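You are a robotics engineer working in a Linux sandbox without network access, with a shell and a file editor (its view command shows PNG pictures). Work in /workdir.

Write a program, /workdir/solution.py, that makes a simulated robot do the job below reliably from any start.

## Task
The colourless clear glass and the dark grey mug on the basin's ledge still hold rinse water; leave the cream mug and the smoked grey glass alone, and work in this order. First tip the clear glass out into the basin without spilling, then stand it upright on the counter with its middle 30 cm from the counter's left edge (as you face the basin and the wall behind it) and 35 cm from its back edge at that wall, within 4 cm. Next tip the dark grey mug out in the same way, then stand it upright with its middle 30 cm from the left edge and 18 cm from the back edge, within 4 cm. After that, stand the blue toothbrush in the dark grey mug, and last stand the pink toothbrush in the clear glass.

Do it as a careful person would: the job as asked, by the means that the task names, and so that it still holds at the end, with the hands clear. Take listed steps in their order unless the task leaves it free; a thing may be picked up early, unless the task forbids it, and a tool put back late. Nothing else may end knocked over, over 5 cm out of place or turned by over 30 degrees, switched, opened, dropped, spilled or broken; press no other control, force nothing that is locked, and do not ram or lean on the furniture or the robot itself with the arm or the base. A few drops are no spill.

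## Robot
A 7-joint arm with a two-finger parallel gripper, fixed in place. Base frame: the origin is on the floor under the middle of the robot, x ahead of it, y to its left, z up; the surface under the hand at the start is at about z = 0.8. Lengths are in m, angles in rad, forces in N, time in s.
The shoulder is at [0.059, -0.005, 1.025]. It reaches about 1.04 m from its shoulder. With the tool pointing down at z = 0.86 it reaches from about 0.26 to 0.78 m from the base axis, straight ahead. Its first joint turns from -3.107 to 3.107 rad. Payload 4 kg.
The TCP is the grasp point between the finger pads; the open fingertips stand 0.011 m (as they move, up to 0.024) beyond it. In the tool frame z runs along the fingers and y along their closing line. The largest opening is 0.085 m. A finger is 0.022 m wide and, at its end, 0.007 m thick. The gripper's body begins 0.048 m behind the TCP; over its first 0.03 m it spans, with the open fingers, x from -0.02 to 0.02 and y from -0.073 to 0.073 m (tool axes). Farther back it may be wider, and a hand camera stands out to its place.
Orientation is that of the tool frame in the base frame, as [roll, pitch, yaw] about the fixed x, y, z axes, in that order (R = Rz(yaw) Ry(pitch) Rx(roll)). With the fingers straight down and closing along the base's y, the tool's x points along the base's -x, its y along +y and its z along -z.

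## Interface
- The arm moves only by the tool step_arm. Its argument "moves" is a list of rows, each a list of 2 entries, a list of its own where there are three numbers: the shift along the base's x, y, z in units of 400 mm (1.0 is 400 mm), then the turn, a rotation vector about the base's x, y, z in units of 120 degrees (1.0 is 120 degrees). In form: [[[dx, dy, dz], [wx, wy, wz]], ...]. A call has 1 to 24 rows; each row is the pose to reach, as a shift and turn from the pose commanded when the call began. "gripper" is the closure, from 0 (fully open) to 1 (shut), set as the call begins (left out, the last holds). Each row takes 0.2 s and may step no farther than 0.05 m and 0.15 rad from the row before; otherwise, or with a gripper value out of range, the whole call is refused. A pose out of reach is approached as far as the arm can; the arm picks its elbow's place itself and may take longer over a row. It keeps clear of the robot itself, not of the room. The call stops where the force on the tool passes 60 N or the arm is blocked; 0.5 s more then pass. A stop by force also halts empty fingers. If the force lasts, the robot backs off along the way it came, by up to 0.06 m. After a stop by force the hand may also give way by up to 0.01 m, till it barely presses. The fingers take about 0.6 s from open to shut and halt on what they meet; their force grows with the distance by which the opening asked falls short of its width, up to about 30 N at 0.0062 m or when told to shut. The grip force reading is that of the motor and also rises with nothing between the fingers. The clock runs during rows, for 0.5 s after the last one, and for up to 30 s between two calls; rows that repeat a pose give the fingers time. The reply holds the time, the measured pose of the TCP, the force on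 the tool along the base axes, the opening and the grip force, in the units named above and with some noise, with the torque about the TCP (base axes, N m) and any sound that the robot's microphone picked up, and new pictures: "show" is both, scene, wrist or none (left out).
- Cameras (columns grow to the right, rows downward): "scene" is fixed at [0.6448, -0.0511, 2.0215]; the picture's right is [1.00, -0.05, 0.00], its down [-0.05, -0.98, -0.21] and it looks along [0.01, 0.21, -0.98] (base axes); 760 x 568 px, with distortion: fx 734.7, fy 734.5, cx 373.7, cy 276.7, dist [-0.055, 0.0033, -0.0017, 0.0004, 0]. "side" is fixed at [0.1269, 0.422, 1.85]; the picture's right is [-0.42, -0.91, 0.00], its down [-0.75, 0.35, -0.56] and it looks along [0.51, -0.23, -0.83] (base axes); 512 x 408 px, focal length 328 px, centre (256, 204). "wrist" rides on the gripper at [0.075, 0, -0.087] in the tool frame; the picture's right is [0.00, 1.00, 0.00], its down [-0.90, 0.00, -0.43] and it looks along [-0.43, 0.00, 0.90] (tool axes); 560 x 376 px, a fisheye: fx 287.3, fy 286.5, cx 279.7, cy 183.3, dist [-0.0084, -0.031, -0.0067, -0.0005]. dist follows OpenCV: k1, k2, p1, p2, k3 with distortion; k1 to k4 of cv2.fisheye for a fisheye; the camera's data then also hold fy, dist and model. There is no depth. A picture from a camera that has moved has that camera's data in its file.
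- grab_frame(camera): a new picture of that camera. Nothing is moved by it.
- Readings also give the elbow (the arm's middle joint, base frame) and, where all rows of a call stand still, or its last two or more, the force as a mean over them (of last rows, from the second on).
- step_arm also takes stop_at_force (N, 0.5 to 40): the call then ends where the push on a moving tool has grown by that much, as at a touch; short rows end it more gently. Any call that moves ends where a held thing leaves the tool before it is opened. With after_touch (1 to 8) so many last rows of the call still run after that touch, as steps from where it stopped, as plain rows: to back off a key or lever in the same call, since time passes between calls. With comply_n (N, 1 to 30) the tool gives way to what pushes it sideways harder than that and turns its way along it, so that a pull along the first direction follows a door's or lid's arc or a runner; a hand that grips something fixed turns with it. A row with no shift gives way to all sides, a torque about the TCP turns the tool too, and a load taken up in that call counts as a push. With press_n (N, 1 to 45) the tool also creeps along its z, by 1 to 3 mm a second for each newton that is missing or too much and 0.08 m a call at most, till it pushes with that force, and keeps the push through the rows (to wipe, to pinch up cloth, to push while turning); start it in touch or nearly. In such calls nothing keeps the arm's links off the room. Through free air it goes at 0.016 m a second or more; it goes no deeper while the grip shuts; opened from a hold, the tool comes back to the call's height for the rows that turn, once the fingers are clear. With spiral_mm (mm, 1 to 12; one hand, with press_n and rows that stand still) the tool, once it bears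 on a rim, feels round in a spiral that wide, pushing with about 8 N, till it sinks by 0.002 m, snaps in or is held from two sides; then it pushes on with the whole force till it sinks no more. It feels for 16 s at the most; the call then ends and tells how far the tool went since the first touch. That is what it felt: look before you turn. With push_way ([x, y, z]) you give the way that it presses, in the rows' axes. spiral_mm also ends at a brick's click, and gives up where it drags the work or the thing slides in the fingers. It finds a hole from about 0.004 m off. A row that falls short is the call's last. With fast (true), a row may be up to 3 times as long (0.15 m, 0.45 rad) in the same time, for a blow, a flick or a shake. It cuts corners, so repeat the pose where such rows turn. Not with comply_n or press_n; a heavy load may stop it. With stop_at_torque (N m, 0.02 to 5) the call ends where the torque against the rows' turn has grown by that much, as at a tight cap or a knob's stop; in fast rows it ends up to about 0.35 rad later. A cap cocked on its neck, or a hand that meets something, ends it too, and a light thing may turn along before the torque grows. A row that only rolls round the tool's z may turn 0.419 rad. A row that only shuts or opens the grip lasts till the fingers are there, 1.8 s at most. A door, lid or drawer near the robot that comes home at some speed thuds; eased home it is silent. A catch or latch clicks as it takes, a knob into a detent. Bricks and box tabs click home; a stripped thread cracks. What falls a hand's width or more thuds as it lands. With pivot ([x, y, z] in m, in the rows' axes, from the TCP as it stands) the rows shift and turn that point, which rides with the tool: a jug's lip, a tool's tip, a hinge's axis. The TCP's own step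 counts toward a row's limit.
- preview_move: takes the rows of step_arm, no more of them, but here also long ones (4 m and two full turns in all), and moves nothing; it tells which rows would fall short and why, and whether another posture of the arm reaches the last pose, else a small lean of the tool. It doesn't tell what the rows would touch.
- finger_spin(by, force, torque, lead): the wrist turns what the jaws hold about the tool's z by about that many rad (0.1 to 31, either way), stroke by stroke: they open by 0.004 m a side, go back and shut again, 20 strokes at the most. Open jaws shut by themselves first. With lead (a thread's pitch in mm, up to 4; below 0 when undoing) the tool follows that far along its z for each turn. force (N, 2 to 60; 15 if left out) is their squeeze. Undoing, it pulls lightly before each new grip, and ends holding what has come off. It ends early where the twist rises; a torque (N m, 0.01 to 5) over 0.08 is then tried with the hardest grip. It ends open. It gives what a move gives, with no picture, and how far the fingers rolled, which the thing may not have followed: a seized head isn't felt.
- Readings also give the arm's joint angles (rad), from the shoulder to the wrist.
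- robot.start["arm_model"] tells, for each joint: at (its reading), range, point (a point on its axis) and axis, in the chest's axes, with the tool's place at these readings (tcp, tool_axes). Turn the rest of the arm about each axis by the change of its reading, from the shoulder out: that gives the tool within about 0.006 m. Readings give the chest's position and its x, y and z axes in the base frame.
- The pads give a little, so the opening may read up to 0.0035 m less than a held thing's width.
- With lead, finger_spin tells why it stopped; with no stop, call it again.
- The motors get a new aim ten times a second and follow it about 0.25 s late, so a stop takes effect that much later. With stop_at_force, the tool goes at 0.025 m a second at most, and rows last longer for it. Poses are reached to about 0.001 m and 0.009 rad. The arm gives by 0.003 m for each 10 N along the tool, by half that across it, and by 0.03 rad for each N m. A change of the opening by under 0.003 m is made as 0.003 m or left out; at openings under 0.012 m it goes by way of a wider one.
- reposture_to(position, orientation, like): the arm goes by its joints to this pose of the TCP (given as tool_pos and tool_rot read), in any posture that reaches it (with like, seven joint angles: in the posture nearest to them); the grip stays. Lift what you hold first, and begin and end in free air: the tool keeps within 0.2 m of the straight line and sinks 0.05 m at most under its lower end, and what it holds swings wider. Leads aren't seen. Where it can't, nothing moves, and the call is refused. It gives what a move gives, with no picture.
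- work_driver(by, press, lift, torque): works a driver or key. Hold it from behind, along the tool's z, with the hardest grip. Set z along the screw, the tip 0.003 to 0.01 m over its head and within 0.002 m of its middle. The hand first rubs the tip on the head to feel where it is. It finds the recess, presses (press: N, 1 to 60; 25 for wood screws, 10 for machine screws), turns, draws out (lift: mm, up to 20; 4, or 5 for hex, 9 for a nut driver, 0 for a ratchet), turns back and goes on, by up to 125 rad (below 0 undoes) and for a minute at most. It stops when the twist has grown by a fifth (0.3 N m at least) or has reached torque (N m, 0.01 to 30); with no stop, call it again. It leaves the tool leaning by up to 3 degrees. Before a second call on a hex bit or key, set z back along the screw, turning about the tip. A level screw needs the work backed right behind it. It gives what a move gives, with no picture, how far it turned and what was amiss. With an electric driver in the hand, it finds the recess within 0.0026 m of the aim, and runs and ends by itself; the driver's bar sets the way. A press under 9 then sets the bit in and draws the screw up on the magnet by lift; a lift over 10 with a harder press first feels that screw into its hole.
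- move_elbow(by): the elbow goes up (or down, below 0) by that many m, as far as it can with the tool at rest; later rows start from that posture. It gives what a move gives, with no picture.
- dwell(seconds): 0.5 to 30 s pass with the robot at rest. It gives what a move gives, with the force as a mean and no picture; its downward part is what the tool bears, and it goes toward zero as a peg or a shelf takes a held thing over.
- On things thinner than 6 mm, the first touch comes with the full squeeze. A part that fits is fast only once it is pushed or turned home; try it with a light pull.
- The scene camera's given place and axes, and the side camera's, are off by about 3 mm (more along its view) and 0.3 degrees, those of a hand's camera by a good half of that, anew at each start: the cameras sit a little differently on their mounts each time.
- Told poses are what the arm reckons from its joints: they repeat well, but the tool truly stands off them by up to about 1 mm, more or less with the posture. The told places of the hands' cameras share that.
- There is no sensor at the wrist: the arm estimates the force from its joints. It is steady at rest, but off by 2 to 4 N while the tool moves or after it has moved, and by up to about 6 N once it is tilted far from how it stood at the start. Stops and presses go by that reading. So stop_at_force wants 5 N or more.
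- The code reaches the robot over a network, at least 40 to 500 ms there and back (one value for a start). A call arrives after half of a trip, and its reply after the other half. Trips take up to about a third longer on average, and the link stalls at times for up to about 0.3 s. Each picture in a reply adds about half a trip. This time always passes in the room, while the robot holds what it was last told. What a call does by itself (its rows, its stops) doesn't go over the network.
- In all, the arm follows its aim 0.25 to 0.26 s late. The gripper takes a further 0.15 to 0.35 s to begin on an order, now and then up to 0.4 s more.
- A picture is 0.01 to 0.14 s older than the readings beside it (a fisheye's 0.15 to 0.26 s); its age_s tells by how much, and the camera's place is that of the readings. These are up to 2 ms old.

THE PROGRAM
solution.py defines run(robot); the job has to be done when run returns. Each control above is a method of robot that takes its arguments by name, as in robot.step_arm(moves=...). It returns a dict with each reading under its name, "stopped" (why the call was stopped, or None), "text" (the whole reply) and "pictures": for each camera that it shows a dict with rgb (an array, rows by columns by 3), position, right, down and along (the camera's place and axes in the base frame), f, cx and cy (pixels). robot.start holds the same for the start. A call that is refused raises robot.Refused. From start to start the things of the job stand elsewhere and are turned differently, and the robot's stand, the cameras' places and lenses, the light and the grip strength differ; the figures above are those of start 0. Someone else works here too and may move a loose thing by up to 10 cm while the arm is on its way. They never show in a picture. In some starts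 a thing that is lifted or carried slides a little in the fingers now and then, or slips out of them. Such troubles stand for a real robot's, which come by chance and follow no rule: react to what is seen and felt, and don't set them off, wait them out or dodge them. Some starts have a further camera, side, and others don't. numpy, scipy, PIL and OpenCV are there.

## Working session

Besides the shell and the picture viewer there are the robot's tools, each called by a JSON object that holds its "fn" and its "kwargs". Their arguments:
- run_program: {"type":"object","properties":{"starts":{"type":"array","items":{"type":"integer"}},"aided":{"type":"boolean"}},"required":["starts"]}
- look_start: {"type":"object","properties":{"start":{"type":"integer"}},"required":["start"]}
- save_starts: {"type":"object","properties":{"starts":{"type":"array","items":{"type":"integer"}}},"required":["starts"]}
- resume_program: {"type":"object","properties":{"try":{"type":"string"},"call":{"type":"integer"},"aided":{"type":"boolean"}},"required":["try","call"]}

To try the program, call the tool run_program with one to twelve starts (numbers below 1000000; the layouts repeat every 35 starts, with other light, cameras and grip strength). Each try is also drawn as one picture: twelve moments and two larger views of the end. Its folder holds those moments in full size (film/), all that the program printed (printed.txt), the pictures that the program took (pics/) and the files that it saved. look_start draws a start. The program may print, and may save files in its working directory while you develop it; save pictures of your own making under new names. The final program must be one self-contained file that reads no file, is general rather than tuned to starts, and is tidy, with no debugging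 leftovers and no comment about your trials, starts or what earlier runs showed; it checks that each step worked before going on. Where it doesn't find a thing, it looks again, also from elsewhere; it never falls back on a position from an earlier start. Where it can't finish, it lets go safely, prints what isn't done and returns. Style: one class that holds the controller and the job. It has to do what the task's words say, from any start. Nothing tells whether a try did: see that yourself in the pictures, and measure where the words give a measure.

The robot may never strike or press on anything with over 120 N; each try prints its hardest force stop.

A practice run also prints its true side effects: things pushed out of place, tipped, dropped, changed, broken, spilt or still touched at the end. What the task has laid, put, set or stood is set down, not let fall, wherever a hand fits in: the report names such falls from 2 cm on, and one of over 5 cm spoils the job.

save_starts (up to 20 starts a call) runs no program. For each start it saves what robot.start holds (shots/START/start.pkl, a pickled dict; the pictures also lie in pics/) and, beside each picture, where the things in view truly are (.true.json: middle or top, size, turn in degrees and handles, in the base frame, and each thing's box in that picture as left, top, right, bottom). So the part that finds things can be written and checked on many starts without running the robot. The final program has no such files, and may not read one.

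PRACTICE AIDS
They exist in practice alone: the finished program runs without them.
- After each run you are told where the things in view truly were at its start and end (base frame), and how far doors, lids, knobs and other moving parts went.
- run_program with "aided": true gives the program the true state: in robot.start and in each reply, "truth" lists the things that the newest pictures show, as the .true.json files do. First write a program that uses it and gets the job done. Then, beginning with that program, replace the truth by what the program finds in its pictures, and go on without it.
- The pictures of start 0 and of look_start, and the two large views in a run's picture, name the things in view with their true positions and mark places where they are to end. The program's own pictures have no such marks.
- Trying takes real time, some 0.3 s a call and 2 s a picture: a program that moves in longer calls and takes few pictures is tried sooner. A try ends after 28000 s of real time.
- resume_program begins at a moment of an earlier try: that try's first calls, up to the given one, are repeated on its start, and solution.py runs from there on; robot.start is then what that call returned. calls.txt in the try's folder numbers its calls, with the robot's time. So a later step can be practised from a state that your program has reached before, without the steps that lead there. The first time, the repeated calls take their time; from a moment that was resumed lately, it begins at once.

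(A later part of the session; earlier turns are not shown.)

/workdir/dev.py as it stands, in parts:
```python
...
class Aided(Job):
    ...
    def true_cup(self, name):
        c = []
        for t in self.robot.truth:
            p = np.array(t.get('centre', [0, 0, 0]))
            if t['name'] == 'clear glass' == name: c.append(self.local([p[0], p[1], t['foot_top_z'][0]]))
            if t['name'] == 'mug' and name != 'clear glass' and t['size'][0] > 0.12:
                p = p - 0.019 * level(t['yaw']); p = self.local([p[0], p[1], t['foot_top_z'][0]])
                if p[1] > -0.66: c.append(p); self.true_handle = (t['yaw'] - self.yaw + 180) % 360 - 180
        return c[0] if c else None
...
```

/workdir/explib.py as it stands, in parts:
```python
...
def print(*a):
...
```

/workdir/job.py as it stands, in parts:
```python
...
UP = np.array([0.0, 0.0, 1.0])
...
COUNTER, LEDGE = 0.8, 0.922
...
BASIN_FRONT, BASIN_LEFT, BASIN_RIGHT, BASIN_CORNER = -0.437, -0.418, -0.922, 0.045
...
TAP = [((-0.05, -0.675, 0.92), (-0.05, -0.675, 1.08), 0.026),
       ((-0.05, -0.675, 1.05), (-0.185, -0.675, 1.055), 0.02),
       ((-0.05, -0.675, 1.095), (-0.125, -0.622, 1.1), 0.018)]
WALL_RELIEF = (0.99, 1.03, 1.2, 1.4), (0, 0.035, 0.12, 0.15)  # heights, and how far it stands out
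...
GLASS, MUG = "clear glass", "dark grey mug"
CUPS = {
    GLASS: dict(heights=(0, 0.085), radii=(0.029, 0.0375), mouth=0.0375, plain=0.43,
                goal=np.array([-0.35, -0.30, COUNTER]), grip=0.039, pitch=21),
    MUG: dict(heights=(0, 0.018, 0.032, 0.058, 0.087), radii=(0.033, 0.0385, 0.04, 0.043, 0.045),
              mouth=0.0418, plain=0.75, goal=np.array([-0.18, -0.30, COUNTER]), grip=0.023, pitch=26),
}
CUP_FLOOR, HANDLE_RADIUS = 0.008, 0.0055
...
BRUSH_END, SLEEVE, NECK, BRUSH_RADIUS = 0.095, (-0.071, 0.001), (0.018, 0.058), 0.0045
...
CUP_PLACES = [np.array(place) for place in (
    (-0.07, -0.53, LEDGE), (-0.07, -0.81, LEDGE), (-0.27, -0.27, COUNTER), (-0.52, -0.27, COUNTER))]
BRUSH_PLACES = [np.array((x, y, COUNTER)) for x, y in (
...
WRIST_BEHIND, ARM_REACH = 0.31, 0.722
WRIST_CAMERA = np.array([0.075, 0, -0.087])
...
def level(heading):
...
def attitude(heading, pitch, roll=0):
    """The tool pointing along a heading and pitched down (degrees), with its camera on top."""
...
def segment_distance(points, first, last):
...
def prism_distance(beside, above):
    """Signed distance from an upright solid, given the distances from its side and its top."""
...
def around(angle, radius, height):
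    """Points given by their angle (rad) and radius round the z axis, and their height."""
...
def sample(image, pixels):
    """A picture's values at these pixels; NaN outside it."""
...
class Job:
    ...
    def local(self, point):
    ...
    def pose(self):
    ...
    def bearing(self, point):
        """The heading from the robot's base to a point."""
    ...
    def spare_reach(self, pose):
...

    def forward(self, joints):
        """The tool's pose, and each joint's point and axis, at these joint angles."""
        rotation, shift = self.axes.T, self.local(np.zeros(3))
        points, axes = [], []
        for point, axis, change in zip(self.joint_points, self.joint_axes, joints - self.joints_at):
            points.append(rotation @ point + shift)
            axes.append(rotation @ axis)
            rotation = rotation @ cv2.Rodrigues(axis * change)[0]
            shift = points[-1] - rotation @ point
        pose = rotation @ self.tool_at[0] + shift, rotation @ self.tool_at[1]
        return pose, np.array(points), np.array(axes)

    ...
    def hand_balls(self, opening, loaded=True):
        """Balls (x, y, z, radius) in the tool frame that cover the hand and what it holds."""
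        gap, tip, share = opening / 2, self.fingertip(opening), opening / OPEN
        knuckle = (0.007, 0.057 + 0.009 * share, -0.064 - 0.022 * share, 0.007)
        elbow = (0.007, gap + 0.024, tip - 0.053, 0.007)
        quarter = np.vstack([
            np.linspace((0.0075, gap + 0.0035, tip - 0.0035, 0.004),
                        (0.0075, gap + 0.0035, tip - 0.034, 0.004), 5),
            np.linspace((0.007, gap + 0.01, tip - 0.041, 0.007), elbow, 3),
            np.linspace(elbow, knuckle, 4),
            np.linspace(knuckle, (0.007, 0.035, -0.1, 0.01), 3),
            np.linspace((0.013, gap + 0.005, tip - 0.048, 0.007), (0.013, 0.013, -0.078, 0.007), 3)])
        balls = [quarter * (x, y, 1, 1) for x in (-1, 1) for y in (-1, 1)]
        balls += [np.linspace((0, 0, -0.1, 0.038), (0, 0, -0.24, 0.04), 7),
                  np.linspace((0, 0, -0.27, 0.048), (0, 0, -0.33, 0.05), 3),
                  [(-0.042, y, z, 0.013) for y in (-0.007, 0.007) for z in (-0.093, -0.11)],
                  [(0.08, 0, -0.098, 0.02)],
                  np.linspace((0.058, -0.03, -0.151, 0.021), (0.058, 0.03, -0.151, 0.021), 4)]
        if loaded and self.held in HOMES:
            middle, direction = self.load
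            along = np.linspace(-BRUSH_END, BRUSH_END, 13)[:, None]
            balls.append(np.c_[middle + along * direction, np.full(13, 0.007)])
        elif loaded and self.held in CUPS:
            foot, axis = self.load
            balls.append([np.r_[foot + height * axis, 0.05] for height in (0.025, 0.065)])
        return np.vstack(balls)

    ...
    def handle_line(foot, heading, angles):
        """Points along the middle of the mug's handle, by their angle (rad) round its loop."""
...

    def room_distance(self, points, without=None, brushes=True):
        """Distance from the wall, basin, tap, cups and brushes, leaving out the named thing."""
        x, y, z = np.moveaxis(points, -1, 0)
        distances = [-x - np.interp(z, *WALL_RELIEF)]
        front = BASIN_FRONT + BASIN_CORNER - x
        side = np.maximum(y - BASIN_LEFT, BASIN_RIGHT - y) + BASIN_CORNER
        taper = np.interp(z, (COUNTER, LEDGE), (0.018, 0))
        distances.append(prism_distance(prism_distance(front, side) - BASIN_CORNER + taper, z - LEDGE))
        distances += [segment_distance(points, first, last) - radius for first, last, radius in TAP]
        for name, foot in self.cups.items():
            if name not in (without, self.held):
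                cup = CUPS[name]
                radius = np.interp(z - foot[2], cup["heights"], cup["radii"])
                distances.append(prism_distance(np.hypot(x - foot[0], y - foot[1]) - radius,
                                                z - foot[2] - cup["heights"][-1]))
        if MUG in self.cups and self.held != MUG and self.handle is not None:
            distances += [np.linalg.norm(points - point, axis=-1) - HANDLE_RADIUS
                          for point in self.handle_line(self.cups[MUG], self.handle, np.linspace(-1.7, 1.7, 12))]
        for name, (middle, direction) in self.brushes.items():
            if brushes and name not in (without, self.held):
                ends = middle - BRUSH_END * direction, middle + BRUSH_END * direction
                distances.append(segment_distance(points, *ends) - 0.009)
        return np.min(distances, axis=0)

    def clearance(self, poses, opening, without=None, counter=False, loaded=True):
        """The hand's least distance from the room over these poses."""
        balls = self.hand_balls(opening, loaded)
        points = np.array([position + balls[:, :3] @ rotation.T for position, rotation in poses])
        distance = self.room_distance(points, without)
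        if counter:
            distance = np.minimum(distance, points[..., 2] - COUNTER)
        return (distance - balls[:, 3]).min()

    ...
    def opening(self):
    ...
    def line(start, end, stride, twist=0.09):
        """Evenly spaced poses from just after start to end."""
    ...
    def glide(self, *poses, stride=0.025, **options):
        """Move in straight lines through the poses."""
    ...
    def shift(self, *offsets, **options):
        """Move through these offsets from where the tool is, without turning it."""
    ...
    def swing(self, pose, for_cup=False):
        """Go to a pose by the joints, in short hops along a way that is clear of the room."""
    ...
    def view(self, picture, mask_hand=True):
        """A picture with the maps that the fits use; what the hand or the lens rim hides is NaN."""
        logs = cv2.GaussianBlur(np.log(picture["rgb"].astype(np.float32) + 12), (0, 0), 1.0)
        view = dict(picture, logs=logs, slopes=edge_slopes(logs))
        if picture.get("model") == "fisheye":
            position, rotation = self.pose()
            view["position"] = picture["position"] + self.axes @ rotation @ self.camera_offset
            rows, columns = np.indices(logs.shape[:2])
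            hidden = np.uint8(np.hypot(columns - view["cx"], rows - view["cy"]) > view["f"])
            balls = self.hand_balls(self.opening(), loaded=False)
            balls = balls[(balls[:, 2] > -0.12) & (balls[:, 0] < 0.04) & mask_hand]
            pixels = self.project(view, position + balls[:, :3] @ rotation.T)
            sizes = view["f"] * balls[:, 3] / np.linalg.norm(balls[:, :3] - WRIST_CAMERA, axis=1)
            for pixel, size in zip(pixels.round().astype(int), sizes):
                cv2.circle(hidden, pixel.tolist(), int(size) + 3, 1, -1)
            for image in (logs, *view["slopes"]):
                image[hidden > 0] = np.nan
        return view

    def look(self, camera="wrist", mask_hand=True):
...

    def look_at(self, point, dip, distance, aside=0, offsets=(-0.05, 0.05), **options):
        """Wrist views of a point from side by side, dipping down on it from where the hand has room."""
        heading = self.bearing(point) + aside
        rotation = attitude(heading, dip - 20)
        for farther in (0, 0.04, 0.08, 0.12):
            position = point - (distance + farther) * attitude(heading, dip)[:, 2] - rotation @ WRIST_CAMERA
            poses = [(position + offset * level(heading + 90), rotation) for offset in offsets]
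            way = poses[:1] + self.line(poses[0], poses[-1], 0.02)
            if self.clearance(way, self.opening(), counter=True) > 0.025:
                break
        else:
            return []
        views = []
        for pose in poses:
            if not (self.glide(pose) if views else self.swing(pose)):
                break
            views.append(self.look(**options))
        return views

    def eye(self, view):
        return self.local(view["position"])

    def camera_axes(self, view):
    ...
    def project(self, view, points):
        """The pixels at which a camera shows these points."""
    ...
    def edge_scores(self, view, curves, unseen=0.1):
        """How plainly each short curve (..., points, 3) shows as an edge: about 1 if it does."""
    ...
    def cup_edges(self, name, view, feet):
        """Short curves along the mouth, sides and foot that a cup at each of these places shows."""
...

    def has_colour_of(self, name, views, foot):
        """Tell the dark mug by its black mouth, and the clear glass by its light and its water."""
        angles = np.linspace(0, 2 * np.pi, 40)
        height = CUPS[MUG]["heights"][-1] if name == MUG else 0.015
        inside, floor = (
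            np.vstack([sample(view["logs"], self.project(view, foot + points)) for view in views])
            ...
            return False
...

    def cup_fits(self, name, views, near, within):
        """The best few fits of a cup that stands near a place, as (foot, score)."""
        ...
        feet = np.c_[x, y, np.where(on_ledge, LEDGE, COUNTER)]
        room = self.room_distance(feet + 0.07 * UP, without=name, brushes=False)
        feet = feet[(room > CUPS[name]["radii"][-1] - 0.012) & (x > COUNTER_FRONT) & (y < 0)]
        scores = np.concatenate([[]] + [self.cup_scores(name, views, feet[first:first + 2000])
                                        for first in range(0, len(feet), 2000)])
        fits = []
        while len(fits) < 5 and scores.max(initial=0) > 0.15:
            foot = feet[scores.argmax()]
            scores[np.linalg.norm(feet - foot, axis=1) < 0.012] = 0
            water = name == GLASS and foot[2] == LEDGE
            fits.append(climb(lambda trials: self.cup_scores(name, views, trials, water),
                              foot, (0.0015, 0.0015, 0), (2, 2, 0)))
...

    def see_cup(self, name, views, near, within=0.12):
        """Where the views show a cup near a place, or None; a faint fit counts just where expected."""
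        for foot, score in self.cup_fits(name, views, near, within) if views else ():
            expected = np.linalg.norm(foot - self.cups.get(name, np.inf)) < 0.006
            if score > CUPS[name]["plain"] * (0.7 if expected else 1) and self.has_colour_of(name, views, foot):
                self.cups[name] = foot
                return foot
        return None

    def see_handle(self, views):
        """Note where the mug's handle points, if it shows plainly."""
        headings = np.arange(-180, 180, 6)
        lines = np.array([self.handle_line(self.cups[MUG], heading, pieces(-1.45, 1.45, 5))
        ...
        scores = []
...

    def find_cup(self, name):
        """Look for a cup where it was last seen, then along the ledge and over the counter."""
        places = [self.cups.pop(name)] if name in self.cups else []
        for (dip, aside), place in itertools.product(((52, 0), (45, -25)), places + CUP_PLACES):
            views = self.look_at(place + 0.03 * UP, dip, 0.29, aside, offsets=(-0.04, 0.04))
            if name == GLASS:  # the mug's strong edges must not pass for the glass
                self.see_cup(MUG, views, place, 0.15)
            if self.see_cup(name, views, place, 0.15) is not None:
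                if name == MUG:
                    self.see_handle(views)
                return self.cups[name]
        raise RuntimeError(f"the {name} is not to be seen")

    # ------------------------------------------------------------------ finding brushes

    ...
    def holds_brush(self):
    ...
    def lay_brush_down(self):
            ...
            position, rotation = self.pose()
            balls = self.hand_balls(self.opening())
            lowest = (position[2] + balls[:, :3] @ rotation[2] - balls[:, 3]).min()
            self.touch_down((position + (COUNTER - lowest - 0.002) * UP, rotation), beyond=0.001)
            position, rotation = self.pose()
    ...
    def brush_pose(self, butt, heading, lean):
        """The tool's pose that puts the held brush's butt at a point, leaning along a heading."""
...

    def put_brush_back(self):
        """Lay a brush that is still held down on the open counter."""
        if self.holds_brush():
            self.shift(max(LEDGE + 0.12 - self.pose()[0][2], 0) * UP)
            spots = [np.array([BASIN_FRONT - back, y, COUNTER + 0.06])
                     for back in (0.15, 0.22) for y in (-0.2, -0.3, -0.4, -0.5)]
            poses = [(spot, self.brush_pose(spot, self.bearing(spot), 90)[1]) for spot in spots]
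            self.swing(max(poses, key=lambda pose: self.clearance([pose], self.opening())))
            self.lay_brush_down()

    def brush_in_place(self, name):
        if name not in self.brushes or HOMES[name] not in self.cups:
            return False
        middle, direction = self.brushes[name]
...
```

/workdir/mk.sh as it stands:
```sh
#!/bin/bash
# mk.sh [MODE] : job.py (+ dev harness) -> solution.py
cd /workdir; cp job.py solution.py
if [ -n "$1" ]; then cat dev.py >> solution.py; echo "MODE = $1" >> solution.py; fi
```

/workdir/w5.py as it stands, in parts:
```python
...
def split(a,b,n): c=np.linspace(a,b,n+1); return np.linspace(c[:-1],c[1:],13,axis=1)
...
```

View /workdir/v/a.png

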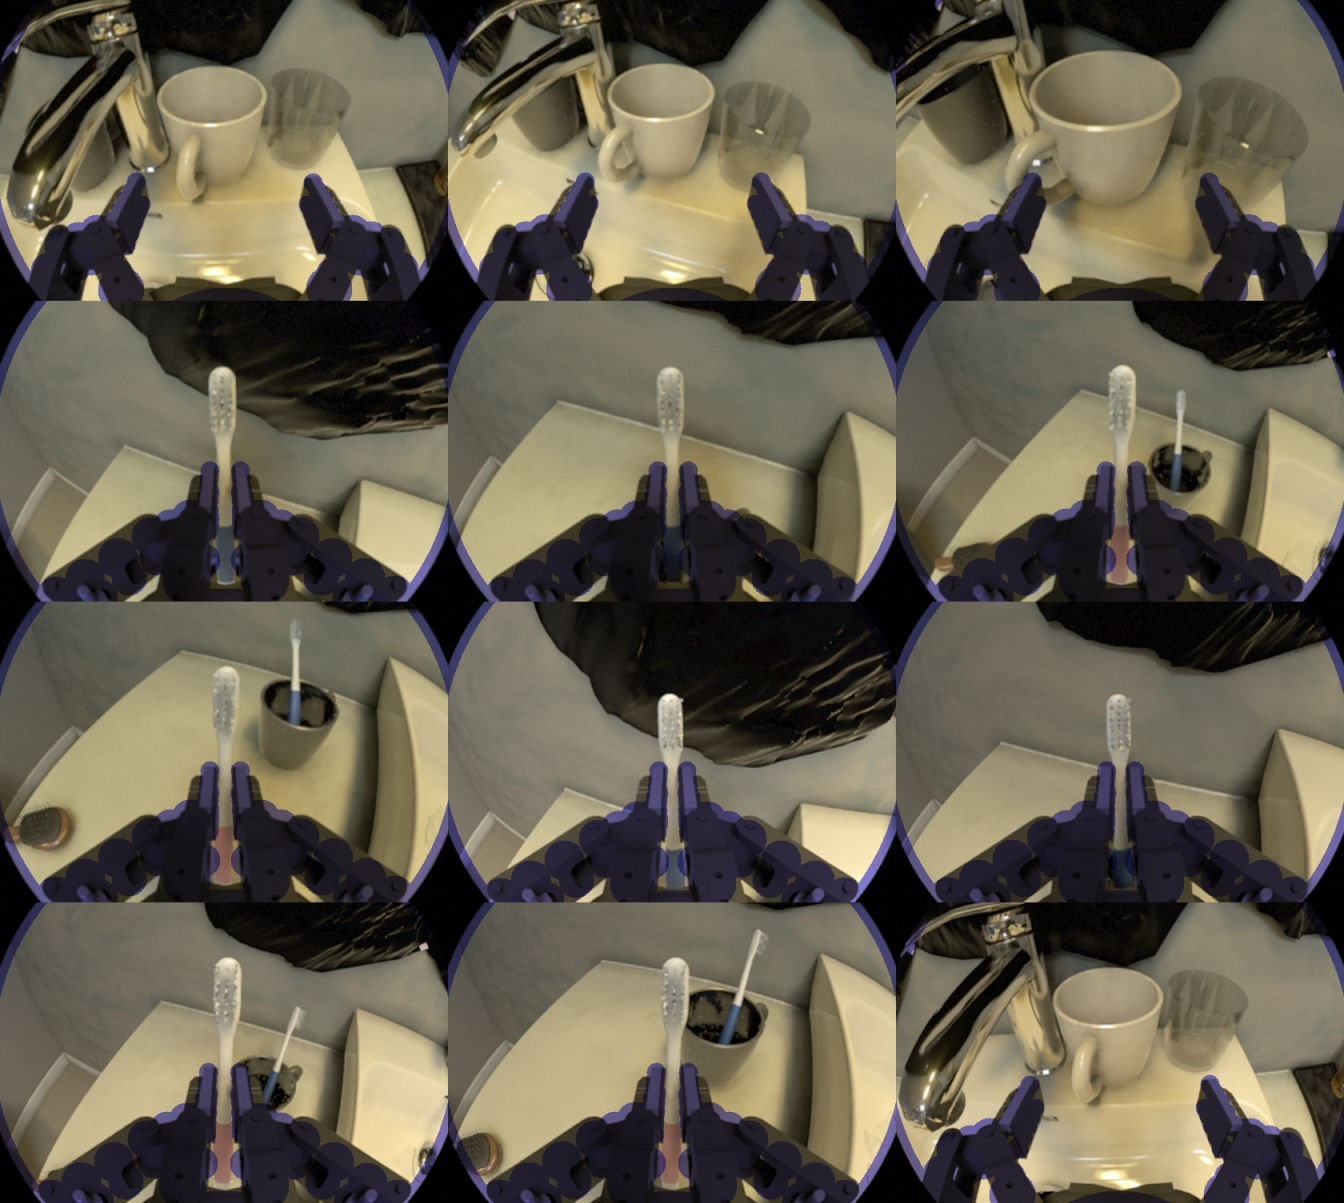

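```bash
cd /workdir && python3 - <<'P'
s=open('ds.py').read()
s=s.replace("dark=t['size'][0]>0.12; c=c-0.019*level(t['yaw']); q=j.local([c[0],c[1],t['foot_top_z'][0]]); dark=dark and q[1]>-0.66","dark=t['size'][0]<0.129; c=c-0.019*level(t['yaw']); q=j.local([c[0],c[1],t['foot_top_z'][0]])")
open('ds.py','w').write(s)
s=open('dev.py').read()
s=s.replace("t['size'][0] > 0.12:","t['size'][0] < 0.129:")
open('dev.py','w').write(s)
s=open('job.py').read()
s=s.replace("""            balls = self.hand_balls(self.opening(), loaded=False)
            balls = balls[(balls[:, 2] > -0.12) & (balls[:, 0] < 0.04) & mask_hand]
""","""            balls = self.hand_balls(self.opening())
            balls = balls[(balls[:, 2] > -0.09 + balls[:, 0]) & mask_hand]
""").replace("""            along = np.linspace(-BRUSH_END, BRUSH_END, 13)[:, None]
            balls.append(np.c_[middle + along * direction, np.full(13, 0.007)])""","""            along = np.linspace(-BRUSH_END, BRUSH_END, 25)[:, None]
            balls.append(np.c_[middle + along * direction, np.full(25, 0.007)])""")
open('job.py','w').write(s)
P
./mk.sh Real; cat > w22.py <<'E'
from ds import *
import pickle
out=[]
def feats(j,v,foot,shape):
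    c=S.CUPS[shape]; e=j.eye(v)-foot; facing=np.arctan2(e[1],e[0])
    z=np.linspace(0.01,0.075,14); r=np.interp(z,c['heights'],c['radii']); cone=r+(c['radii'][-1]-c['radii'][0])/c['heights'][-1]*(e[2]-z)
    g=np.arccos(np.clip(cone/np.hypot(*e[:2]),-1,.95))
    ang=np.r_[facing+g,facing-g]; z2=np.r_[z,z]; r2=np.r_[r,r]
    I=S.sample(v['logs'],j.project(v,foot+S.around(ang,r2-np.array([[.005],[.008]]),z2))); O=S.sample(v['logs'],j.project(v,foot+S.around(ang,r2+np.array([[.005],[.008]]),z2)))
    side=np.nanmedian((I-O).reshape(-1,3),axis=0)
    a=np.linspace(0,2*np.pi,40)
    g_=lambda r,h:(lambda L:L[np.isfinite(L[...,0])])(S.sample(v['logs'],j.project(v,foot+S.around(a,np.array(r)[:,None],h))))
    mouth=g_([.012,.024,.033],c['heights'][-1]); low=g_([.008,.018,.025],.015); floor=g_([.045,.055],0)
    if min(len(mouth),len(low),len(floor))<20: return None
    w=np.percentile(floor,75,axis=0); cc=j.counter_colour
    return dict(side=side[1],side_br=side[2]-side[0],m20=np.percentile(mouth[:,1],20)-w[1],m50=np.median(mouth[:,1])-w[1],m20c=np.percentile(mouth[:,1],20)-cc[1],m50c=np.median(mouth[:,1])-cc[1],low=np.median(low[:,1])-w[1],low_br=(np.median(low,axis=0)-w)@(-1,0,1))
for j,M in [x for p in ('runs/008*','runs/010*','runs/012*') for x in runs(p)]:
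    for m in M:
        if m['camera']!='wrist' or m['held'] in S.CUPS: continue
        v=vw(j,m)
        for k,foot in m['cup'].items():
            d=np.linalg.norm(j.eye(v)-foot); px=j.project(v,foot+.04*UP)
            if d>.42 or not(60<px[0]<500 and 30<px[1]<260): continue
            shape=S.GLASS if 'glass' in k else S.MUG; j.cups={}
            f={n:j.cup_fits(n,[v],foot,0.03) for n in S.CUPS}
            if not f[shape]: continue
            p,sc=f[shape][0]
            F=feats(j,v,p,shape)
            if F is None: continue
            other=f[S.MUG if shape==S.GLASS else S.GLASS]
            F.update(score=sc,other=other[0][1] if other else 0,err=np.linalg.norm(p-foot),d=d)
            out.append((k,foot[2]>.9,m['tag'],m['who'],F))
            if k=='cream' and other:
                F=feats(j,v,other[0][0],S.GLASS)
                if F: F.update(score=other[0][1],other=sc,err=0,d=d); out.append(('cream as glass',True,m['tag'],m['who'],F))
pickle.dump(out,open('/tmp/f.pkl','wb'))
for key in sorted({o[:2] for o in out}):
    L=[o[4] for o in out if o[:2]==key and (o[4]['err']<.009 or key[0] in('cream','smoked glass'))]; print(key,len(L),'of',sum(o[:2]==key for o in out))
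    for f in L[0]: print('    %-8s'%f,np.nanpercentile([x[f] for x in L],[0,5,25,50,75,95,100]).round(2))
E
python3 w22.py 2>&1 | grep -v Warn
```

```text
  side=np.nanmedian((I-O).reshape(-1,3),axis=0)
('clear glass', np.False_) 78 of 80
    side     [-0.15 -0.14 -0.12 -0.11 -0.07  0.    0.05]
    side_br  [-0.03  0.01  0.04  0.06  0.09  0.12  0.17]
    m20      [-1.18 -0.43 -0.26 -0.17 -0.1  -0.06 -0.04]
    m50      [-0.8  -0.18 -0.13 -0.09 -0.05  0.    0.01]
    m20c     [-1.32 -0.52 -0.4  -0.29 -0.21 -0.14 -0.08]
    m50c     [-0.94 -0.33 -0.25 -0.18 -0.14 -0.08 -0.04]
    low      [-0.63 -0.31 -0.23 -0.15 -0.13 -0.09 -0.  ]
    low_br   [-0.11 -0.08  0.01  0.03  0.05  0.07  0.1 ]
    score    [0.28 0.44 0.63 0.72 0.77 0.87 0.95]
    other    [0.23 0.33 0.39 0.43 0.47 0.55 0.56]
    err      [0.   0.   0.   0.   0.   0.01 0.01]
    d        [0.24 0.27 0.31 0.31 0.36 0.41 0.42]
('clear glass', np.True_) 56 of 56
    side     [-0.18 -0.17 -0.1  -0.03  0.02  0.06  0.07]
    side_br  [-0.09 -0.08 -0.05  0.02  0.05  0.12  0.13]
    m20      [-1.37 -1.26 -0.59 -0.52 -0.5  -0.45 -0.42]
    m50      [-0.99 -0.9  -0.5  -0.45 -0.42 -0.36 -0.35]
    m20c     [-1.55 -1.41 -0.78 -0.72 -0.63 -0.6  -0.52]
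    m50c     [-1.11 -1.06 -0.69 -0.64 -0.57 -0.51 -0.48]
    low      [-0.28 -0.26 -0.23 -0.21 -0.18 -0.14 -0.12]
    low_br   [0.06 0.08 0.1  0.15 0.19 0.23 0.23]
    score    [0.49 0.52 0.58 0.62 0.69 0.78 0.82]
    other    [0.23 0.27 0.34 0.39 0.43 0.47 0.49]
    err      [0.   0.   0.   0.   0.   0.01 0.01]
    d        [0.2  0.2  0.26 0.31 0.33 0.41 0.42]
('cream', np.True_) 118 of 118
    side     [-0.72 -0.59 -0.12  0.07  0.25  0.54  1.16]
    side_br  [-0.16 -0.08 -0.02  0.03  0.05  0.11  0.18]
    m20      [-2.59 -2.51 -1.83 -0.54 -0.31 -0.14 -0.04]
    m50      [-2.3  -2.21 -0.97 -0.28 -0.15  0.09  0.22]
    m20c     [-2.69 -2.52 -2.34 -0.96 -0.54 -0.39 -0.25]
    m50c     [-2.44 -2.25 -1.47 -0.52 -0.4  -0.28 -0.16]
    low      [-2.23 -1.75 -0.57 -0.33 -0.13 -0.    0.1 ]
    low_br   [-0.12 -0.09 -0.02  0.01  0.03  0.17  0.49]
    score    [0.31 0.38 0.47 0.56 0.66 0.74 0.91]
    other    [0.31 0.37 0.42 0.43 0.48 0.56 0.63]
    err      [0.   0.   0.   0.01 0.01 0.03 0.04]
    d        [0.19 0.26 0.35 0.37 0.4  0.42 0.42]
('cream as glass', True) 118 of 118
    side     [-0.98 -0.6  -0.29  0.09  0.23  0.61  0.8 ]
    side_br  [-0.18 -0.04  0.    0.02  0.07  0.12  0.29]
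    m20      [-2.57 -2.36 -1.81 -0.54 -0.34 -0.16  0.19]
    m50      [-2.22 -2.03 -1.25 -0.35 -0.15 -0.01  0.38]
    m20c     [-2.68 -2.51 -2.08 -0.84 -0.53 -0.36 -0.2 ]
    m50c     [-2.38 -2.27 -1.38 -0.56 -0.41 -0.28 -0.14]
    low      [-2.11 -1.8  -0.58 -0.36 -0.14  0.01  0.02]
    low_br   [-0.15 -0.08 -0.01  0.02  0.07  0.18  0.56]
    score    [0.31 0.37 0.42 0.43 0.48 0.56 0.63]
    other    [0.31 0.38 0.47 0.56 0.66 0.74 0.91]
    err      [0. 0. 0. 0. 0. 0. 0.]
    d        [0.19 0.26 0.35 0.37 0.4  0.42 0.42]
('dark grey mug', np.False_) 90 of 90
    side     [-1.13 -0.85 -0.51 -0.38 -0.27 -0.17  0.06]
    side_br  [-0.23 -0.08  0.01  0.04  0.06  0.11  0.18]
    m20      [-2.27 -2.16 -2.03 -1.88 -1.69 -1.47 -0.35]
    m50      [-2.02 -1.64 -1.42 -1.1  -0.98 -0.79 -0.07]
    m20c     [-2.56 -2.53 -2.46 -2.34 -2.17 -1.85 -1.53]
    m50c     [-2.38 -2.1  -1.87 -1.59 -1.35 -1.2  -1.01]
    low      [-1.44 -1.3  -0.98 -0.7  -0.59 -0.47 -0.08]
    low_br   [-0.26 -0.14  0.01  0.06  0.11  0.44  0.59]
    score    [0.33 0.48 0.67 0.86 1.07 1.16 1.2 ]
    other    [0.38 0.45 0.51 0.61 0.68 0.78 0.86]
    err      [0.   0.   0.   0.   0.   0.01 0.01]
    d        [0.22 0.29 0.31 0.36 0.4  0.41 0.42]
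('dark grey mug', np.True_) 107 of 107
    side     [-0.78 -0.35 -0.24 -0.07  0.    0.13  0.22]
    side_br  [-0.23 -0.18 -0.1  -0.01  0.03  0.1   0.13]
    m20      [-2.45 -2.39 -2.3  -2.22 -2.15 -2.   -1.69]
    m50      [-2.25 -2.18 -2.09 -2.04 -1.91 -1.52 -0.76]
    m20c     [-2.65 -2.57 -2.52 -2.48 -2.42 -2.34 -2.26]
    m50c     [-2.43 -2.39 -2.33 -2.28 -2.2  -2.08 -0.84]
    low      [-1.45 -0.82 -0.71 -0.67 -0.61 -0.5  -0.16]
    low_br   [-0.09 -0.03  0.    0.02  0.05  0.14  0.17]
    score    [0.57 0.67 0.99 1.06 1.11 1.15 1.17]
    other    [0.42 0.45 0.5  0.53 0.58 0.61 0.65]
    err      [0.   0.   0.   0.   0.   0.01 0.01]
    d        [0.18 0.19 0.25 0.31 0.33 0.39 0.41]
('smoked glass', np.True_) 44 of 44
    side     [-0.44 -0.35 -0.3  -0.21 -0.01  0.21  0.28]
    side_br  [-0.13 -0.07 -0.04 -0.03  0.    0.06  0.09]
    m20      [-2.3  -1.38 -0.82 -0.79 -0.72 -0.57 -0.21]
    m50      [-2.13 -1.25 -0.73 -0.7  -0.57 -0.44 -0.04]
    m20c     [-2.41 -1.87 -0.95 -0.84 -0.76 -0.7  -0.62]
    m50c     [-2.39 -1.72 -0.83 -0.74 -0.67 -0.6  -0.55]
    low      [-0.63 -0.62 -0.6  -0.55 -0.32 -0.02 -0.  ]
    low_br   [-0.05 -0.03 -0.02  0.02  0.08  0.12  0.13]
    score    [0.37 0.41 0.48 0.53 0.58 0.65 0.66]
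    other    [0.29 0.35 0.45 0.61 0.64 0.72 0.74]
    err      [0.   0.   0.   0.   0.02 0.04 0.04]
    d        [0.2  0.22 0.37 0.38 0.38 0.42 0.42]
```

```bash
cd /workdir && python3 - <<'P'
s=open('job.py').read()
def rep(a,b,n=1):
    global s
    assert s.count(a)==n,(s.count(a),a); s=s.replace(a,b)
def between(a,b,new):
    global s
    i=s.index(a); k=s.index(b,i); s=s[:i]+new+s[k:]
between("    def has_colour_of(","    def cup_fits(",'''    def disc_colours(self, views, middle, radii):
        """The log colours that the views show on some level circles round a point."""
        points = middle + around(np.linspace(0, 2 * np.pi, 40), np.array(radii)[:, None], 0)
        logs = np.vstack([sample(view["logs"], self.project(view, points)) for view in views])
        return logs[np.isfinite(logs[..., 0])]

    def is_dark_mug(self, views, foot):
        """Tell the dark mug from a light one by its black mouth."""
        mouth = self.disc_colours(views, foot + CUPS[MUG]["heights"][-1] * UP, (0.012, 0.024, 0.033))
        return len(mouth) > 20 and np.percentile(mouth[:, 1], 20) < self.counter_colour[1] - 1.5

    def is_clear_glass(self, views, foot, score):
        """Tell the clear glass by its light and its bluish water, and by no mug fitting there as well."""
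        inside = self.disc_colours(views, foot + 0.015 * UP, (0.008, 0.018, 0.025))
        floor = self.disc_colours(views, foot, (0.045, 0.055))
        if min(len(inside), len(floor)) < 20:
            return False
        red, green, blue = np.median(inside, axis=0) - np.percentile(floor, 75, axis=0)
        return (green > -0.4 and (GLASS in self.emptied or blue - red > 0.05)
                and all(rival < score for _, rival in self.cup_fits(MUG, views, foot, 0.03)))

''')
rep('''            water = name == GLASS and foot[2] == LEDGE
''','')
rep('''        fits = []
        while len(fits) < 5''','''        fits, water = [], name == GLASS and name not in self.emptied
        while len(fits) < 4''')
rep('''        room = self.room_distance(feet + 0.07 * UP, without=name, brushes=False)
''','''        room = self.room_distance(feet + 0.07 * UP, loose=False)
''')
between("    def see_cup(","    def see_handle(",'''    def see_cup(self, name, views, near, within=0.12):
        """Where the views show a cup near a place, or None; a faint fit counts only where expected."""
        plain = CUPS[name]["plain"][name in self.emptied]
        for foot, score in self.cup_fits(name, views, near, within) if views else ():
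            expected = np.linalg.norm(foot - self.cups.get(name, np.inf)) < 0.006
            if score > plain * (0.7 if expected else 1) and (
                    self.is_dark_mug(views, foot) if name == MUG else self.is_clear_glass(views, foot, score)):
                self.cups[name] = foot
                return foot
        return None

''')
rep("plain=0.43,","plain=(0.44, 0.52),"); rep("plain=0.75,","plain=(0.78, 0.78),")
between("    def find_cup(","    # ------------------------------------------------------------------ finding brushes",'''    def find_cup(self, name):
        """Look for a cup where it should be, then along the ledge and over the counter."""
        places = [self.cups[name]] if name in self.cups else []
        for place, (dip, aside) in itertools.product(places + CUP_PLACES, ((50, 0), (50, -25), (70, 20))):
            views = self.look_at(place + 0.03 * UP, dip, 0.29, aside, offsets=(-0.04, 0.04))
            if self.see_cup(name, views, place, 0.15) is not None:
                if name == MUG:
                    self.see_handle(views)
                return
        raise RuntimeError(f"the {name} is not to be seen")

''')
rep("(-0.07, -0.53, LEDGE), (-0.07, -0.81, LEDGE), (-0.27, -0.27, COUNTER), (-0.52, -0.27, COUNTER))]","(-0.07, -0.53, LEDGE), (-0.27, -0.27, COUNTER), (-0.52, -0.27, COUNTER), (-0.07, -0.81, LEDGE))]")
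between("    def room_distance(","    def clearance(",'''    def room_distance(self, points, without=None, loose=True):
        """Distance from the wall, basin and tap, and from the loose things but for the named one."""
        x, y, z = np.moveaxis(points, -1, 0)
        distances = [-x - np.interp(z, *WALL_RELIEF)]
        front = BASIN_FRONT + BASIN_CORNER - x
        side = np.maximum(y - BASIN_LEFT, BASIN_RIGHT - y) + BASIN_CORNER
        taper = np.interp(z, (COUNTER, LEDGE), (0.018, 0))
        distances.append(prism_distance(prism_distance(front, side) - BASIN_CORNER + taper, z - LEDGE))
        distances += [segment_distance(points, first, last) - radius for first, last, radius in TAP]
        if not loose:
            return np.min(distances, axis=0)
        for name, foot in self.cups.items():
            if name not in (without, self.held):
                cup = CUPS[name]
                radius = np.interp(z - foot[2], cup["heights"], cup["radii"])
                distances.append(prism_distance(np.hypot(x - foot[0], y - foot[1]) - radius,
                                                z - foot[2] - cup["heights"][-1]))
        if MUG in self.cups and self.held != MUG and self.handle is not None:
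            distances += [np.linalg.norm(points - point, axis=-1) - HANDLE_RADIUS
                          for point in self.handle_line(self.cups[MUG], self.handle, np.linspace(-1.7, 1.7, 12))]
        for name, (middle, direction) in self.brushes.items():
            if name not in (without, self.held):
                ends = middle - BRUSH_END * direction, middle + BRUSH_END * direction
                distances.append(segment_distance(points, *ends) - 0.009)
        return np.min(distances, axis=0)

''')
between("    def look_at(","    def eye(",'''    def look_at(self, point, dip, distance, aside=0, offsets=(-0.05, 0.05), **options):
        """Wrist views of a point from side by side; steeper and farther if the arm needs the room."""
        heading = self.bearing(point) + aside
        for steeper, farther in itertools.product(range(0, 60, 8), (0, 0.04, 0.08)):
            rotation = attitude(heading, dip + steeper - 20)
            eye = point - (distance + farther) * attitude(heading, dip + steeper)[:, 2]
            poses = [(eye - rotation @ WRIST_CAMERA + offset * level(heading + 90), rotation)
                     for offset in offsets]
            way = poses[:1] + self.line(poses[0], poses[-1], 0.02)
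            if (all(map(self.is_handy, way)) and self.clearance(way, self.opening(), counter=True) > 0.025
                    and self.swing(poses[0])):
                return [self.look(**options)] + [self.look(**options) for pose in poses[1:] if self.glide(pose)]
        return []

''')
rep('''    def forward(self, joints):''','''    def is_handy(self, pose):
        """Whether the arm is neither cramped nor stretched at a pose."""
        x, y, _ = pose[0] - WRIST_BEHIND * pose[1][:, 2] - self.local(np.zeros(3))
        return np.hypot(x, y) > 0.25 and 0.01 < self.spare_reach(pose) < ARM_REACH - 0.33

    def forward(self, joints):''')
between("    def put_brush_back(","    def brush_in_place(",'''    def put_brush_back(self):
        """Lay a brush that is still held down on the open counter."""
        if self.holds_brush():
            self.shift(max(LEDGE + 0.12 - self.pose()[0][2], 0) * UP)
            spots = [np.array([BASIN_FRONT - back, y, COUNTER + 0.06])
                     for back in (0.11, 0.17) for y in (-0.2, -0.3, -0.4, -0.5)]
            poses = [(spot, self.brush_pose(spot, self.bearing(spot), 90)[1]) for spot in spots]
            poses.sort(key=lambda pose: -self.clearance([(pose[0] - 0.035 * UP, pose[1])], self.opening()))
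            if not any(self.swing(pose) for pose in poses if self.is_handy(pose)):
                raise RuntimeError(f"there is no way to lay the {self.held} down")
            self.lay_brush_down()

''')
open('job.py','w').write(s)
P
./mk.sh Real; cat > w23.py <<'E'
from ds import *
import sys,collections
C=collections.Counter()
for j,M in [x for p in sys.argv[1:] for x in runs(p)]:
    for m in M:
        if m['camera']!='wrist' or m['held'] in S.CUPS: continue
        v=vw(j,m); eye=j.eye(v); a=j.camera_axes(v)[2]; near=eye+a*(.87-eye[2])/a[2]
        if np.linalg.norm(near-eye)>.36: continue
        g=m['cup'].get(S.GLASS); full=(g[2]>.9) if g is not None else (m['i']<8)
        for emptied in ([set(),set(S.CUPS)] if g is None else [set() if full else set(S.CUPS)]):
          for name in S.CUPS:
            if name==S.MUG and g is None and emptied: continue
            j.cups={}; j.emptied=emptied
            r=S.Job.see_cup(j,name,[v],near,.15); t=m['cup'].get(name)
            vis=t is not None and np.abs(t-near)[:2].max()<.1
            if r is None:
                C[name,'miss' if vis else 'none']+=1
                if vis: print('miss',name,m['tag'],m['who'][-30:],['%.2f@%.0f'%(s,1000*np.linalg.norm(p-t)) for p,s in S.Job.cup_fits(j,name,[v],near,.15)][:2])
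            elif t is not None and np.linalg.norm(r-t)<.01: C[name,'hit']+=1
            else: C[name,'FALSE']+=1; print('FALSE',name,m['tag'],m['who'][-30:],r,t,'emptied' if emptied else '',['%.2f'%s for p,s in S.Job.cup_fits(j,name,[v],near,.15) if np.allclose(p,r)])
print(sorted(C.items()))
E
(python3 w23.py 'runs/008*' > /tmp/a.txt &  python3 w23.py 'runs/010*' 'runs/012*' > /tmp/b.txt; wait); grep -hv ^miss /tmp/a.txt /tmp/b.txt; grep -h ^miss /tmp/a.txt /tmp/b.txt | grep -v "cup_has_moved" | cut -c1-130 | head -70
```

```text
FALSE clear glass 008_start16:036 settle_cup/picture [-0.4437 -0.3438  0.8   ] [-0.367 -0.31   0.8  ] emptied ['0.77']
FALSE clear glass 008_start16:043 take_cup/picture [-0.0647 -0.7457  0.922 ] [-0.367 -0.31   0.8  ] emptied ['0.54']
FALSE clear glass 008_start17:099 measure_brush/picture [-0.5853 -0.2518  0.8   ] [-0.354 -0.306  0.8  ] emptied ['0.61']
FALSE clear glass 008_start17:101 measure_brush/picture [-0.5922 -0.2102  0.8   ] [-0.354 -0.306  0.8  ] emptied ['0.57']
FALSE clear glass 008_start25:067 settle_cup/picture [-0.2496 -0.2391  0.8   ] [-0.352 -0.304  0.8  ] emptied ['0.83']
FALSE clear glass 008_start25:071 measure_brush/picture [-0.6132 -0.3832  0.8   ] [-0.352 -0.304  0.8  ] emptied ['0.64']
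FALSE clear glass 008_start28:079 measure_brush/picture [-0.6253 -0.3272  0.8   ] [-0.366 -0.3    0.8  ] emptied ['0.63']
FALSE clear glass 008_start28:108 measure_brush/picture [-0.0847 -0.3022  0.8   ] [-0.366 -0.3    0.8  ] emptied ['0.58']
FALSE clear glass 008_start8:141 measure_brush/picture [-0.2529 -0.3136  0.8   ] [-0.353 -0.306  0.8  ] emptied ['0.55']
[(('clear glass', 'FALSE'), 9), (('clear glass', 'hit'), 44), (('clear glass', 'miss'), 4), (('clear glass', 'none'), 99), (('dark grey mug', 'hit'), 46), (('dark grey mug', 'miss'), 21), (('dark grey mug', 'none'), 89)]
FALSE clear glass 012_start0:155 settle_cup/take_cup [-0.0507 -0.7576  0.922 ] [-0.369 -0.298  0.8  ] emptied ['0.63']
FALSE clear glass 012_start0:266 settle_cup/find_cup/look_at [-0.3625 -0.3271  0.8   ] [-0.369 -0.298  0.8  ] emptied ['0.81']
FALSE clear glass 012_start0:269 settle_cup/find_cup/look_at [-0.3584 -0.249   0.8   ] [-0.369 -0.298  0.8  ] emptied ['0.81']
FALSE clear glass 012_start0:288 settle_cup/find_cup/look_at [-0.4251 -0.2304  0.8   ] [-0.369 -0.298  0.8  ] emptied ['0.83']
FALSE clear glass 012_start0:334 find_brush/look_at [-0.3138 -0.2515  0.8   ] [-0.369 -0.298  0.8  ] emptied ['0.53']
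FALSE clear glass 012_start0:439 settle_cup/find_cup/look_at [-0.255 -0.298  0.8  ] [-0.369 -0.298  0.8  ] emptied ['0.58']
FALSE clear glass 012_start0:469 settle_cup/find_cup/look_at [-0.2557 -0.2983  0.8   ] [-0.369 -0.298  0.8  ] emptied ['0.58']
FALSE clear glass 012_start13:412 check_all/settle_cup/take_cup [-0.0452 -0.845   0.922 ] [-0.337 -0.309  0.8  ] emptied ['0.60']
FALSE clear glass 012_start13:425 check_all/settle_cup/take_cup [-0.0544 -0.7546  0.922 ] [-0.337 -0.309  0.8  ] emptied ['0.70']
FALSE clear glass 012_start13:430 check_all/settle_cup/take_cup [-0.0466 -0.8422  0.922 ] [-0.337 -0.309  0.8  ] emptied ['0.53']
[(('clear glass', 'FALSE'), 10), (('clear glass', 'hit'), 52), (('clear glass', 'miss'), 12), (('clear glass', 'none'), 63), (('dark grey mug', 'hit'), 49), (('dark grey mug', 'miss'), 10), (('dark grey mug', 'none'), 78)]
miss dark grey mug 008_start12:105 measure_brush/picture ['0.69@1', '0.45@30']
miss dark grey mug 008_start12:107 measure_brush/picture ['0.50@4', '0.46@72']
miss dark grey mug 008_start12:130 put_brush_in/picture ['0.45@1', '0.41@49']
miss dark grey mug 008_start16:104 measure_brush/picture ['0.67@2', '0.44@16']
miss dark grey mug 008_start16:106 measure_brush/picture ['0.58@1', '0.44@67']
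miss dark grey mug 008_start16:129 put_brush_in/picture ['0.67@2', '0.48@51']
miss dark grey mug 008_start17:126 measure_brush/picture ['0.73@1', '0.54@31']
miss dark grey mug 008_start17:129 measure_brush/picture ['0.60@4', '0.44@69']
miss dark grey mug 008_start17:151 put_brush_in/picture ['0.47@1', '0.44@132']
miss clear glass 008_start17:161 measure_brush/picture ['0.52@94', '0.51@2']
miss clear glass 008_start25:089 put_brush_in/picture ['0.49@105', '0.48@147']
miss dark grey mug 008_start25:129 measure_brush/picture ['0.71@2', '0.49@29']
miss dark grey mug 008_start25:131 measure_brush/picture ['0.56@2', '0.43@70']
miss dark grey mug 008_start25:153 put_brush_in/picture ['0.44@2', '0.41@60']
miss dark grey mug 008_start28:105 measure_brush/picture ['0.74@1', '0.56@30']
miss dark grey mug 008_start28:108 measure_brush/picture ['0.55@4', '0.41@69']
miss clear glass 008_start6:012 take_cup/picture ['0.53@98', '0.42@90']
miss dark grey mug 008_start6:141 measure_brush/picture ['0.64@2', '0.47@30']
miss dark grey mug 008_start6:143 measure_brush/picture ['0.53@3', '0.46@72']
miss dark grey mug 008_start6:165 put_brush_in/picture ['0.50@5', '0.41@133']
miss clear glass 008_start6:175 measure_brush/picture ['0.48@98', '0.44@76']
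miss dark grey mug 008_start8:106 measure_brush/picture ['0.60@1', '0.50@30']
miss dark grey mug 008_start8:108 measure_brush/picture ['0.52@3', '0.44@69']
miss dark grey mug 008_start8:109 measure_brush/picture ['0.56@4', '0.39@119']
miss dark grey mug 008_start8:131 put_brush_in/picture ['0.48@2', '0.39@40']
miss clear glass 010_start13:020 look_at/picture ['0.53@140', '0.50@130']
miss clear glass 010_start16:029 look_at/picture ['0.52@134', '0.51@127']
miss dark grey mug 012_start0:327 find_brush/look_at ['0.73@1', '0.53@6']
miss dark grey mug 012_start0:330 find_brush/look_at ['0.64@1', '0.51@23']
miss clear glass 012_start0:436 settle_cup/find_cup/look_at ['0.74@183', '0.71@187']
miss dark grey mug 012_start0:443 check_all/find_brush/look_at ['0.72@0', '0.43@70']
miss dark grey mug 012_start0:446 check_all/find_brush/look_at ['0.72@1', '0.51@18']
miss clear glass 012_start0:466 settle_cup/find_cup/look_at ['0.76@183', '0.72@188']
miss clear glass 012_start13:191 settle_cup/find_cup/look_at ['0.73@143', '0.68@154']
miss clear glass 012_start13:194 settle_cup/find_cup/look_at ['0.67@145', '0.63@151']
miss clear glass 012_start13:206 find_brush/look_at ['0.52@3', '0.45@10']
miss clear glass 012_start13:228 take_brush/brush_has_moved ['0.52@151', '0.47@144']
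miss clear glass 012_start13:258 take_brush/brush_has_moved ['0.45@145', '0.42@164']
miss dark grey mug 012_start13:284 find_brush/look_at ['0.74@4', '0.44@81']
miss dark grey mug 012_start13:287 find_brush/look_at ['0.64@4', '0.49@21']
miss clear glass 012_start13:380 settle_cup/find_cup/look_at ['0.76@146', '0.55@149']
miss dark grey mug 012_start13:386 check_all/find_brush/look_at ['0.71@5', '0.60@17']
```

```bash
cd /workdir && cat > w24.py <<'E'
from ds import *
import re,sys
want={}
for l in open('/tmp/a.txt').readlines()+open('/tmp/b.txt').readlines():
    if l.startswith('FALSE'): want[l.split()[3]]=np.array([float(x) for x in re.search(r'\[(.*?)\]',l).group(1).split()])
ims=[]
for j,M in [x for p in ('runs/008*','runs/012*') for x in runs(p)]:
    for m in M:
        if m['tag'] in want:
            v=vw(j,m); f=want[m['tag']]; c=j.cup_edges(S.GLASS,v,f[None]); im=show(v,j,[c]); print(m['tag'],j.edge_scores(v,c)[0].round(1))
            x,y=np.clip(j.project(v,f+.04*UP),(110,110),(450,266)).astype(int); ims.append(im[y-110:y+110,x-110:x+110])
ims=ims[:20]; ims+=[ims[0]*0]*(20-len(ims))
cv2.imwrite('v/a.png',cv2.resize(np.vstack([np.hstack(ims[i:i+5]) for i in range(0,20,5)]),None,fx=1.2,fy=1.2))
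E
python3 w24.py
```

```text
008_start16:036 [1.1 0.  0.2 0.  0.  0.  0.  1.3 1.7 1.8 1.3 1.5 1.4 1.1 1.1 1.3 1.2]
008_start16:043 [0.3 0.  0.  1.2 0.9 0.  0.  1.5 0.  0.  0.5 0.8 1.8 0.6 0.8 1.4 0.6]
008_start17:099 [0.1 0.1 0.1 0.  0.1 0.2 0.2 0.8 2.6 1.4 1.2 0.7 1.  1.3 0.6 0.3 3.2]
008_start17:101 [0.1 0.6 0.8 0.2 0.8 0.  0.  1.1 0.4 0.4 0.5 3.1 2.5 2.1 2.9 0.  0. ]
008_start25:067 [1.2 0.4 0.  0.  0.3 0.  0.2 1.2 1.3 1.9 1.2 1.3 1.8 1.9 2.5 1.8 2.3]
008_start25:071 [0.4 0.1 0.  0.4 1.  0.  0.  0.3 1.3 1.3 1.4 0.  1.  1.1 0.9 1.5 1. ]
008_start28:079 [0.5 0.  0.  0.  0.  0.  0.2 0.9 2.2 1.7 1.5 1.3 1.3 1.3 0.7 0.  1.4]
008_start28:108 [1.  0.  0.  0.5 0.3 0.  1.3 0.  0.9 0.4 0.  1.1 2.3 2.1 0.8 1.2 0. ]
008_start8:141 [0.9 0.4 0.2 0.  1.2 0.  1.1 0.  0.8 0.  0.5 2.2 1.8 1.8 0.6 0.  0. ]
012_start0:155 [0.9 1.8 1.2 0.  0.  0.  0.6 0.1 2.  1.2 1.3 0.6 0.6 0.  0.  0.7 1.4]
012_start0:266 [1.4 0.  0.  0.  0.  0.  0.6 1.3 1.7 2.  2.  1.6 1.6 1.5 2.9 2.2 2.2]
012_start0:269 [1.5 0.1 0.3 0.  0.  0.1 0.  1.5 1.7 1.9 1.5 2.  2.2 2.4 2.6 2.5 2.7]
012_start0:288 [1.1 0.  0.  0.5 0.4 0.  0.1 1.6 1.5 2.  2.6 2.  2.3 2.  2.6 1.9 1.7]
012_start0:334 [0.4 0.1 0.1 0.1 0.1 0.1 0.1 0.1 1.  0.7 0.1 1.2 1.  1.4 0.9 1.6 0.6]
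012_start0:439 [1.3 0.  0.  0.4 0.2 0.3 1.2 1.1 0.  0.  0.6 1.7 1.8 1.7 1.1 0.1 0. ]
012_start0:469 [1.4 0.  0.  0.4 0.4 0.2 1.2 1.2 0.  0.  0.6 1.6 1.4 1.5 0.8 0.3 0. ]
012_start13:412 [0.8 0.4 1.5 2.3 1.8 0.1 0.2 0.  0.7 0.2 1.  0.6 1.  0.6 0.8 0.1 0.1]
012_start13:425 [1.1 1.7 1.5 0.  0.  0.  0.5 0.2 2.  1.4 1.3 0.4 1.1 0.  0.8 0.6 1.3]
012_start13:430 [0.5 0.6 2.9 2.7 2.  0.7 0.  0.  0.6 0.3 0.1 0.7 0.5 0.7 0.6 0.1 0.1]
```

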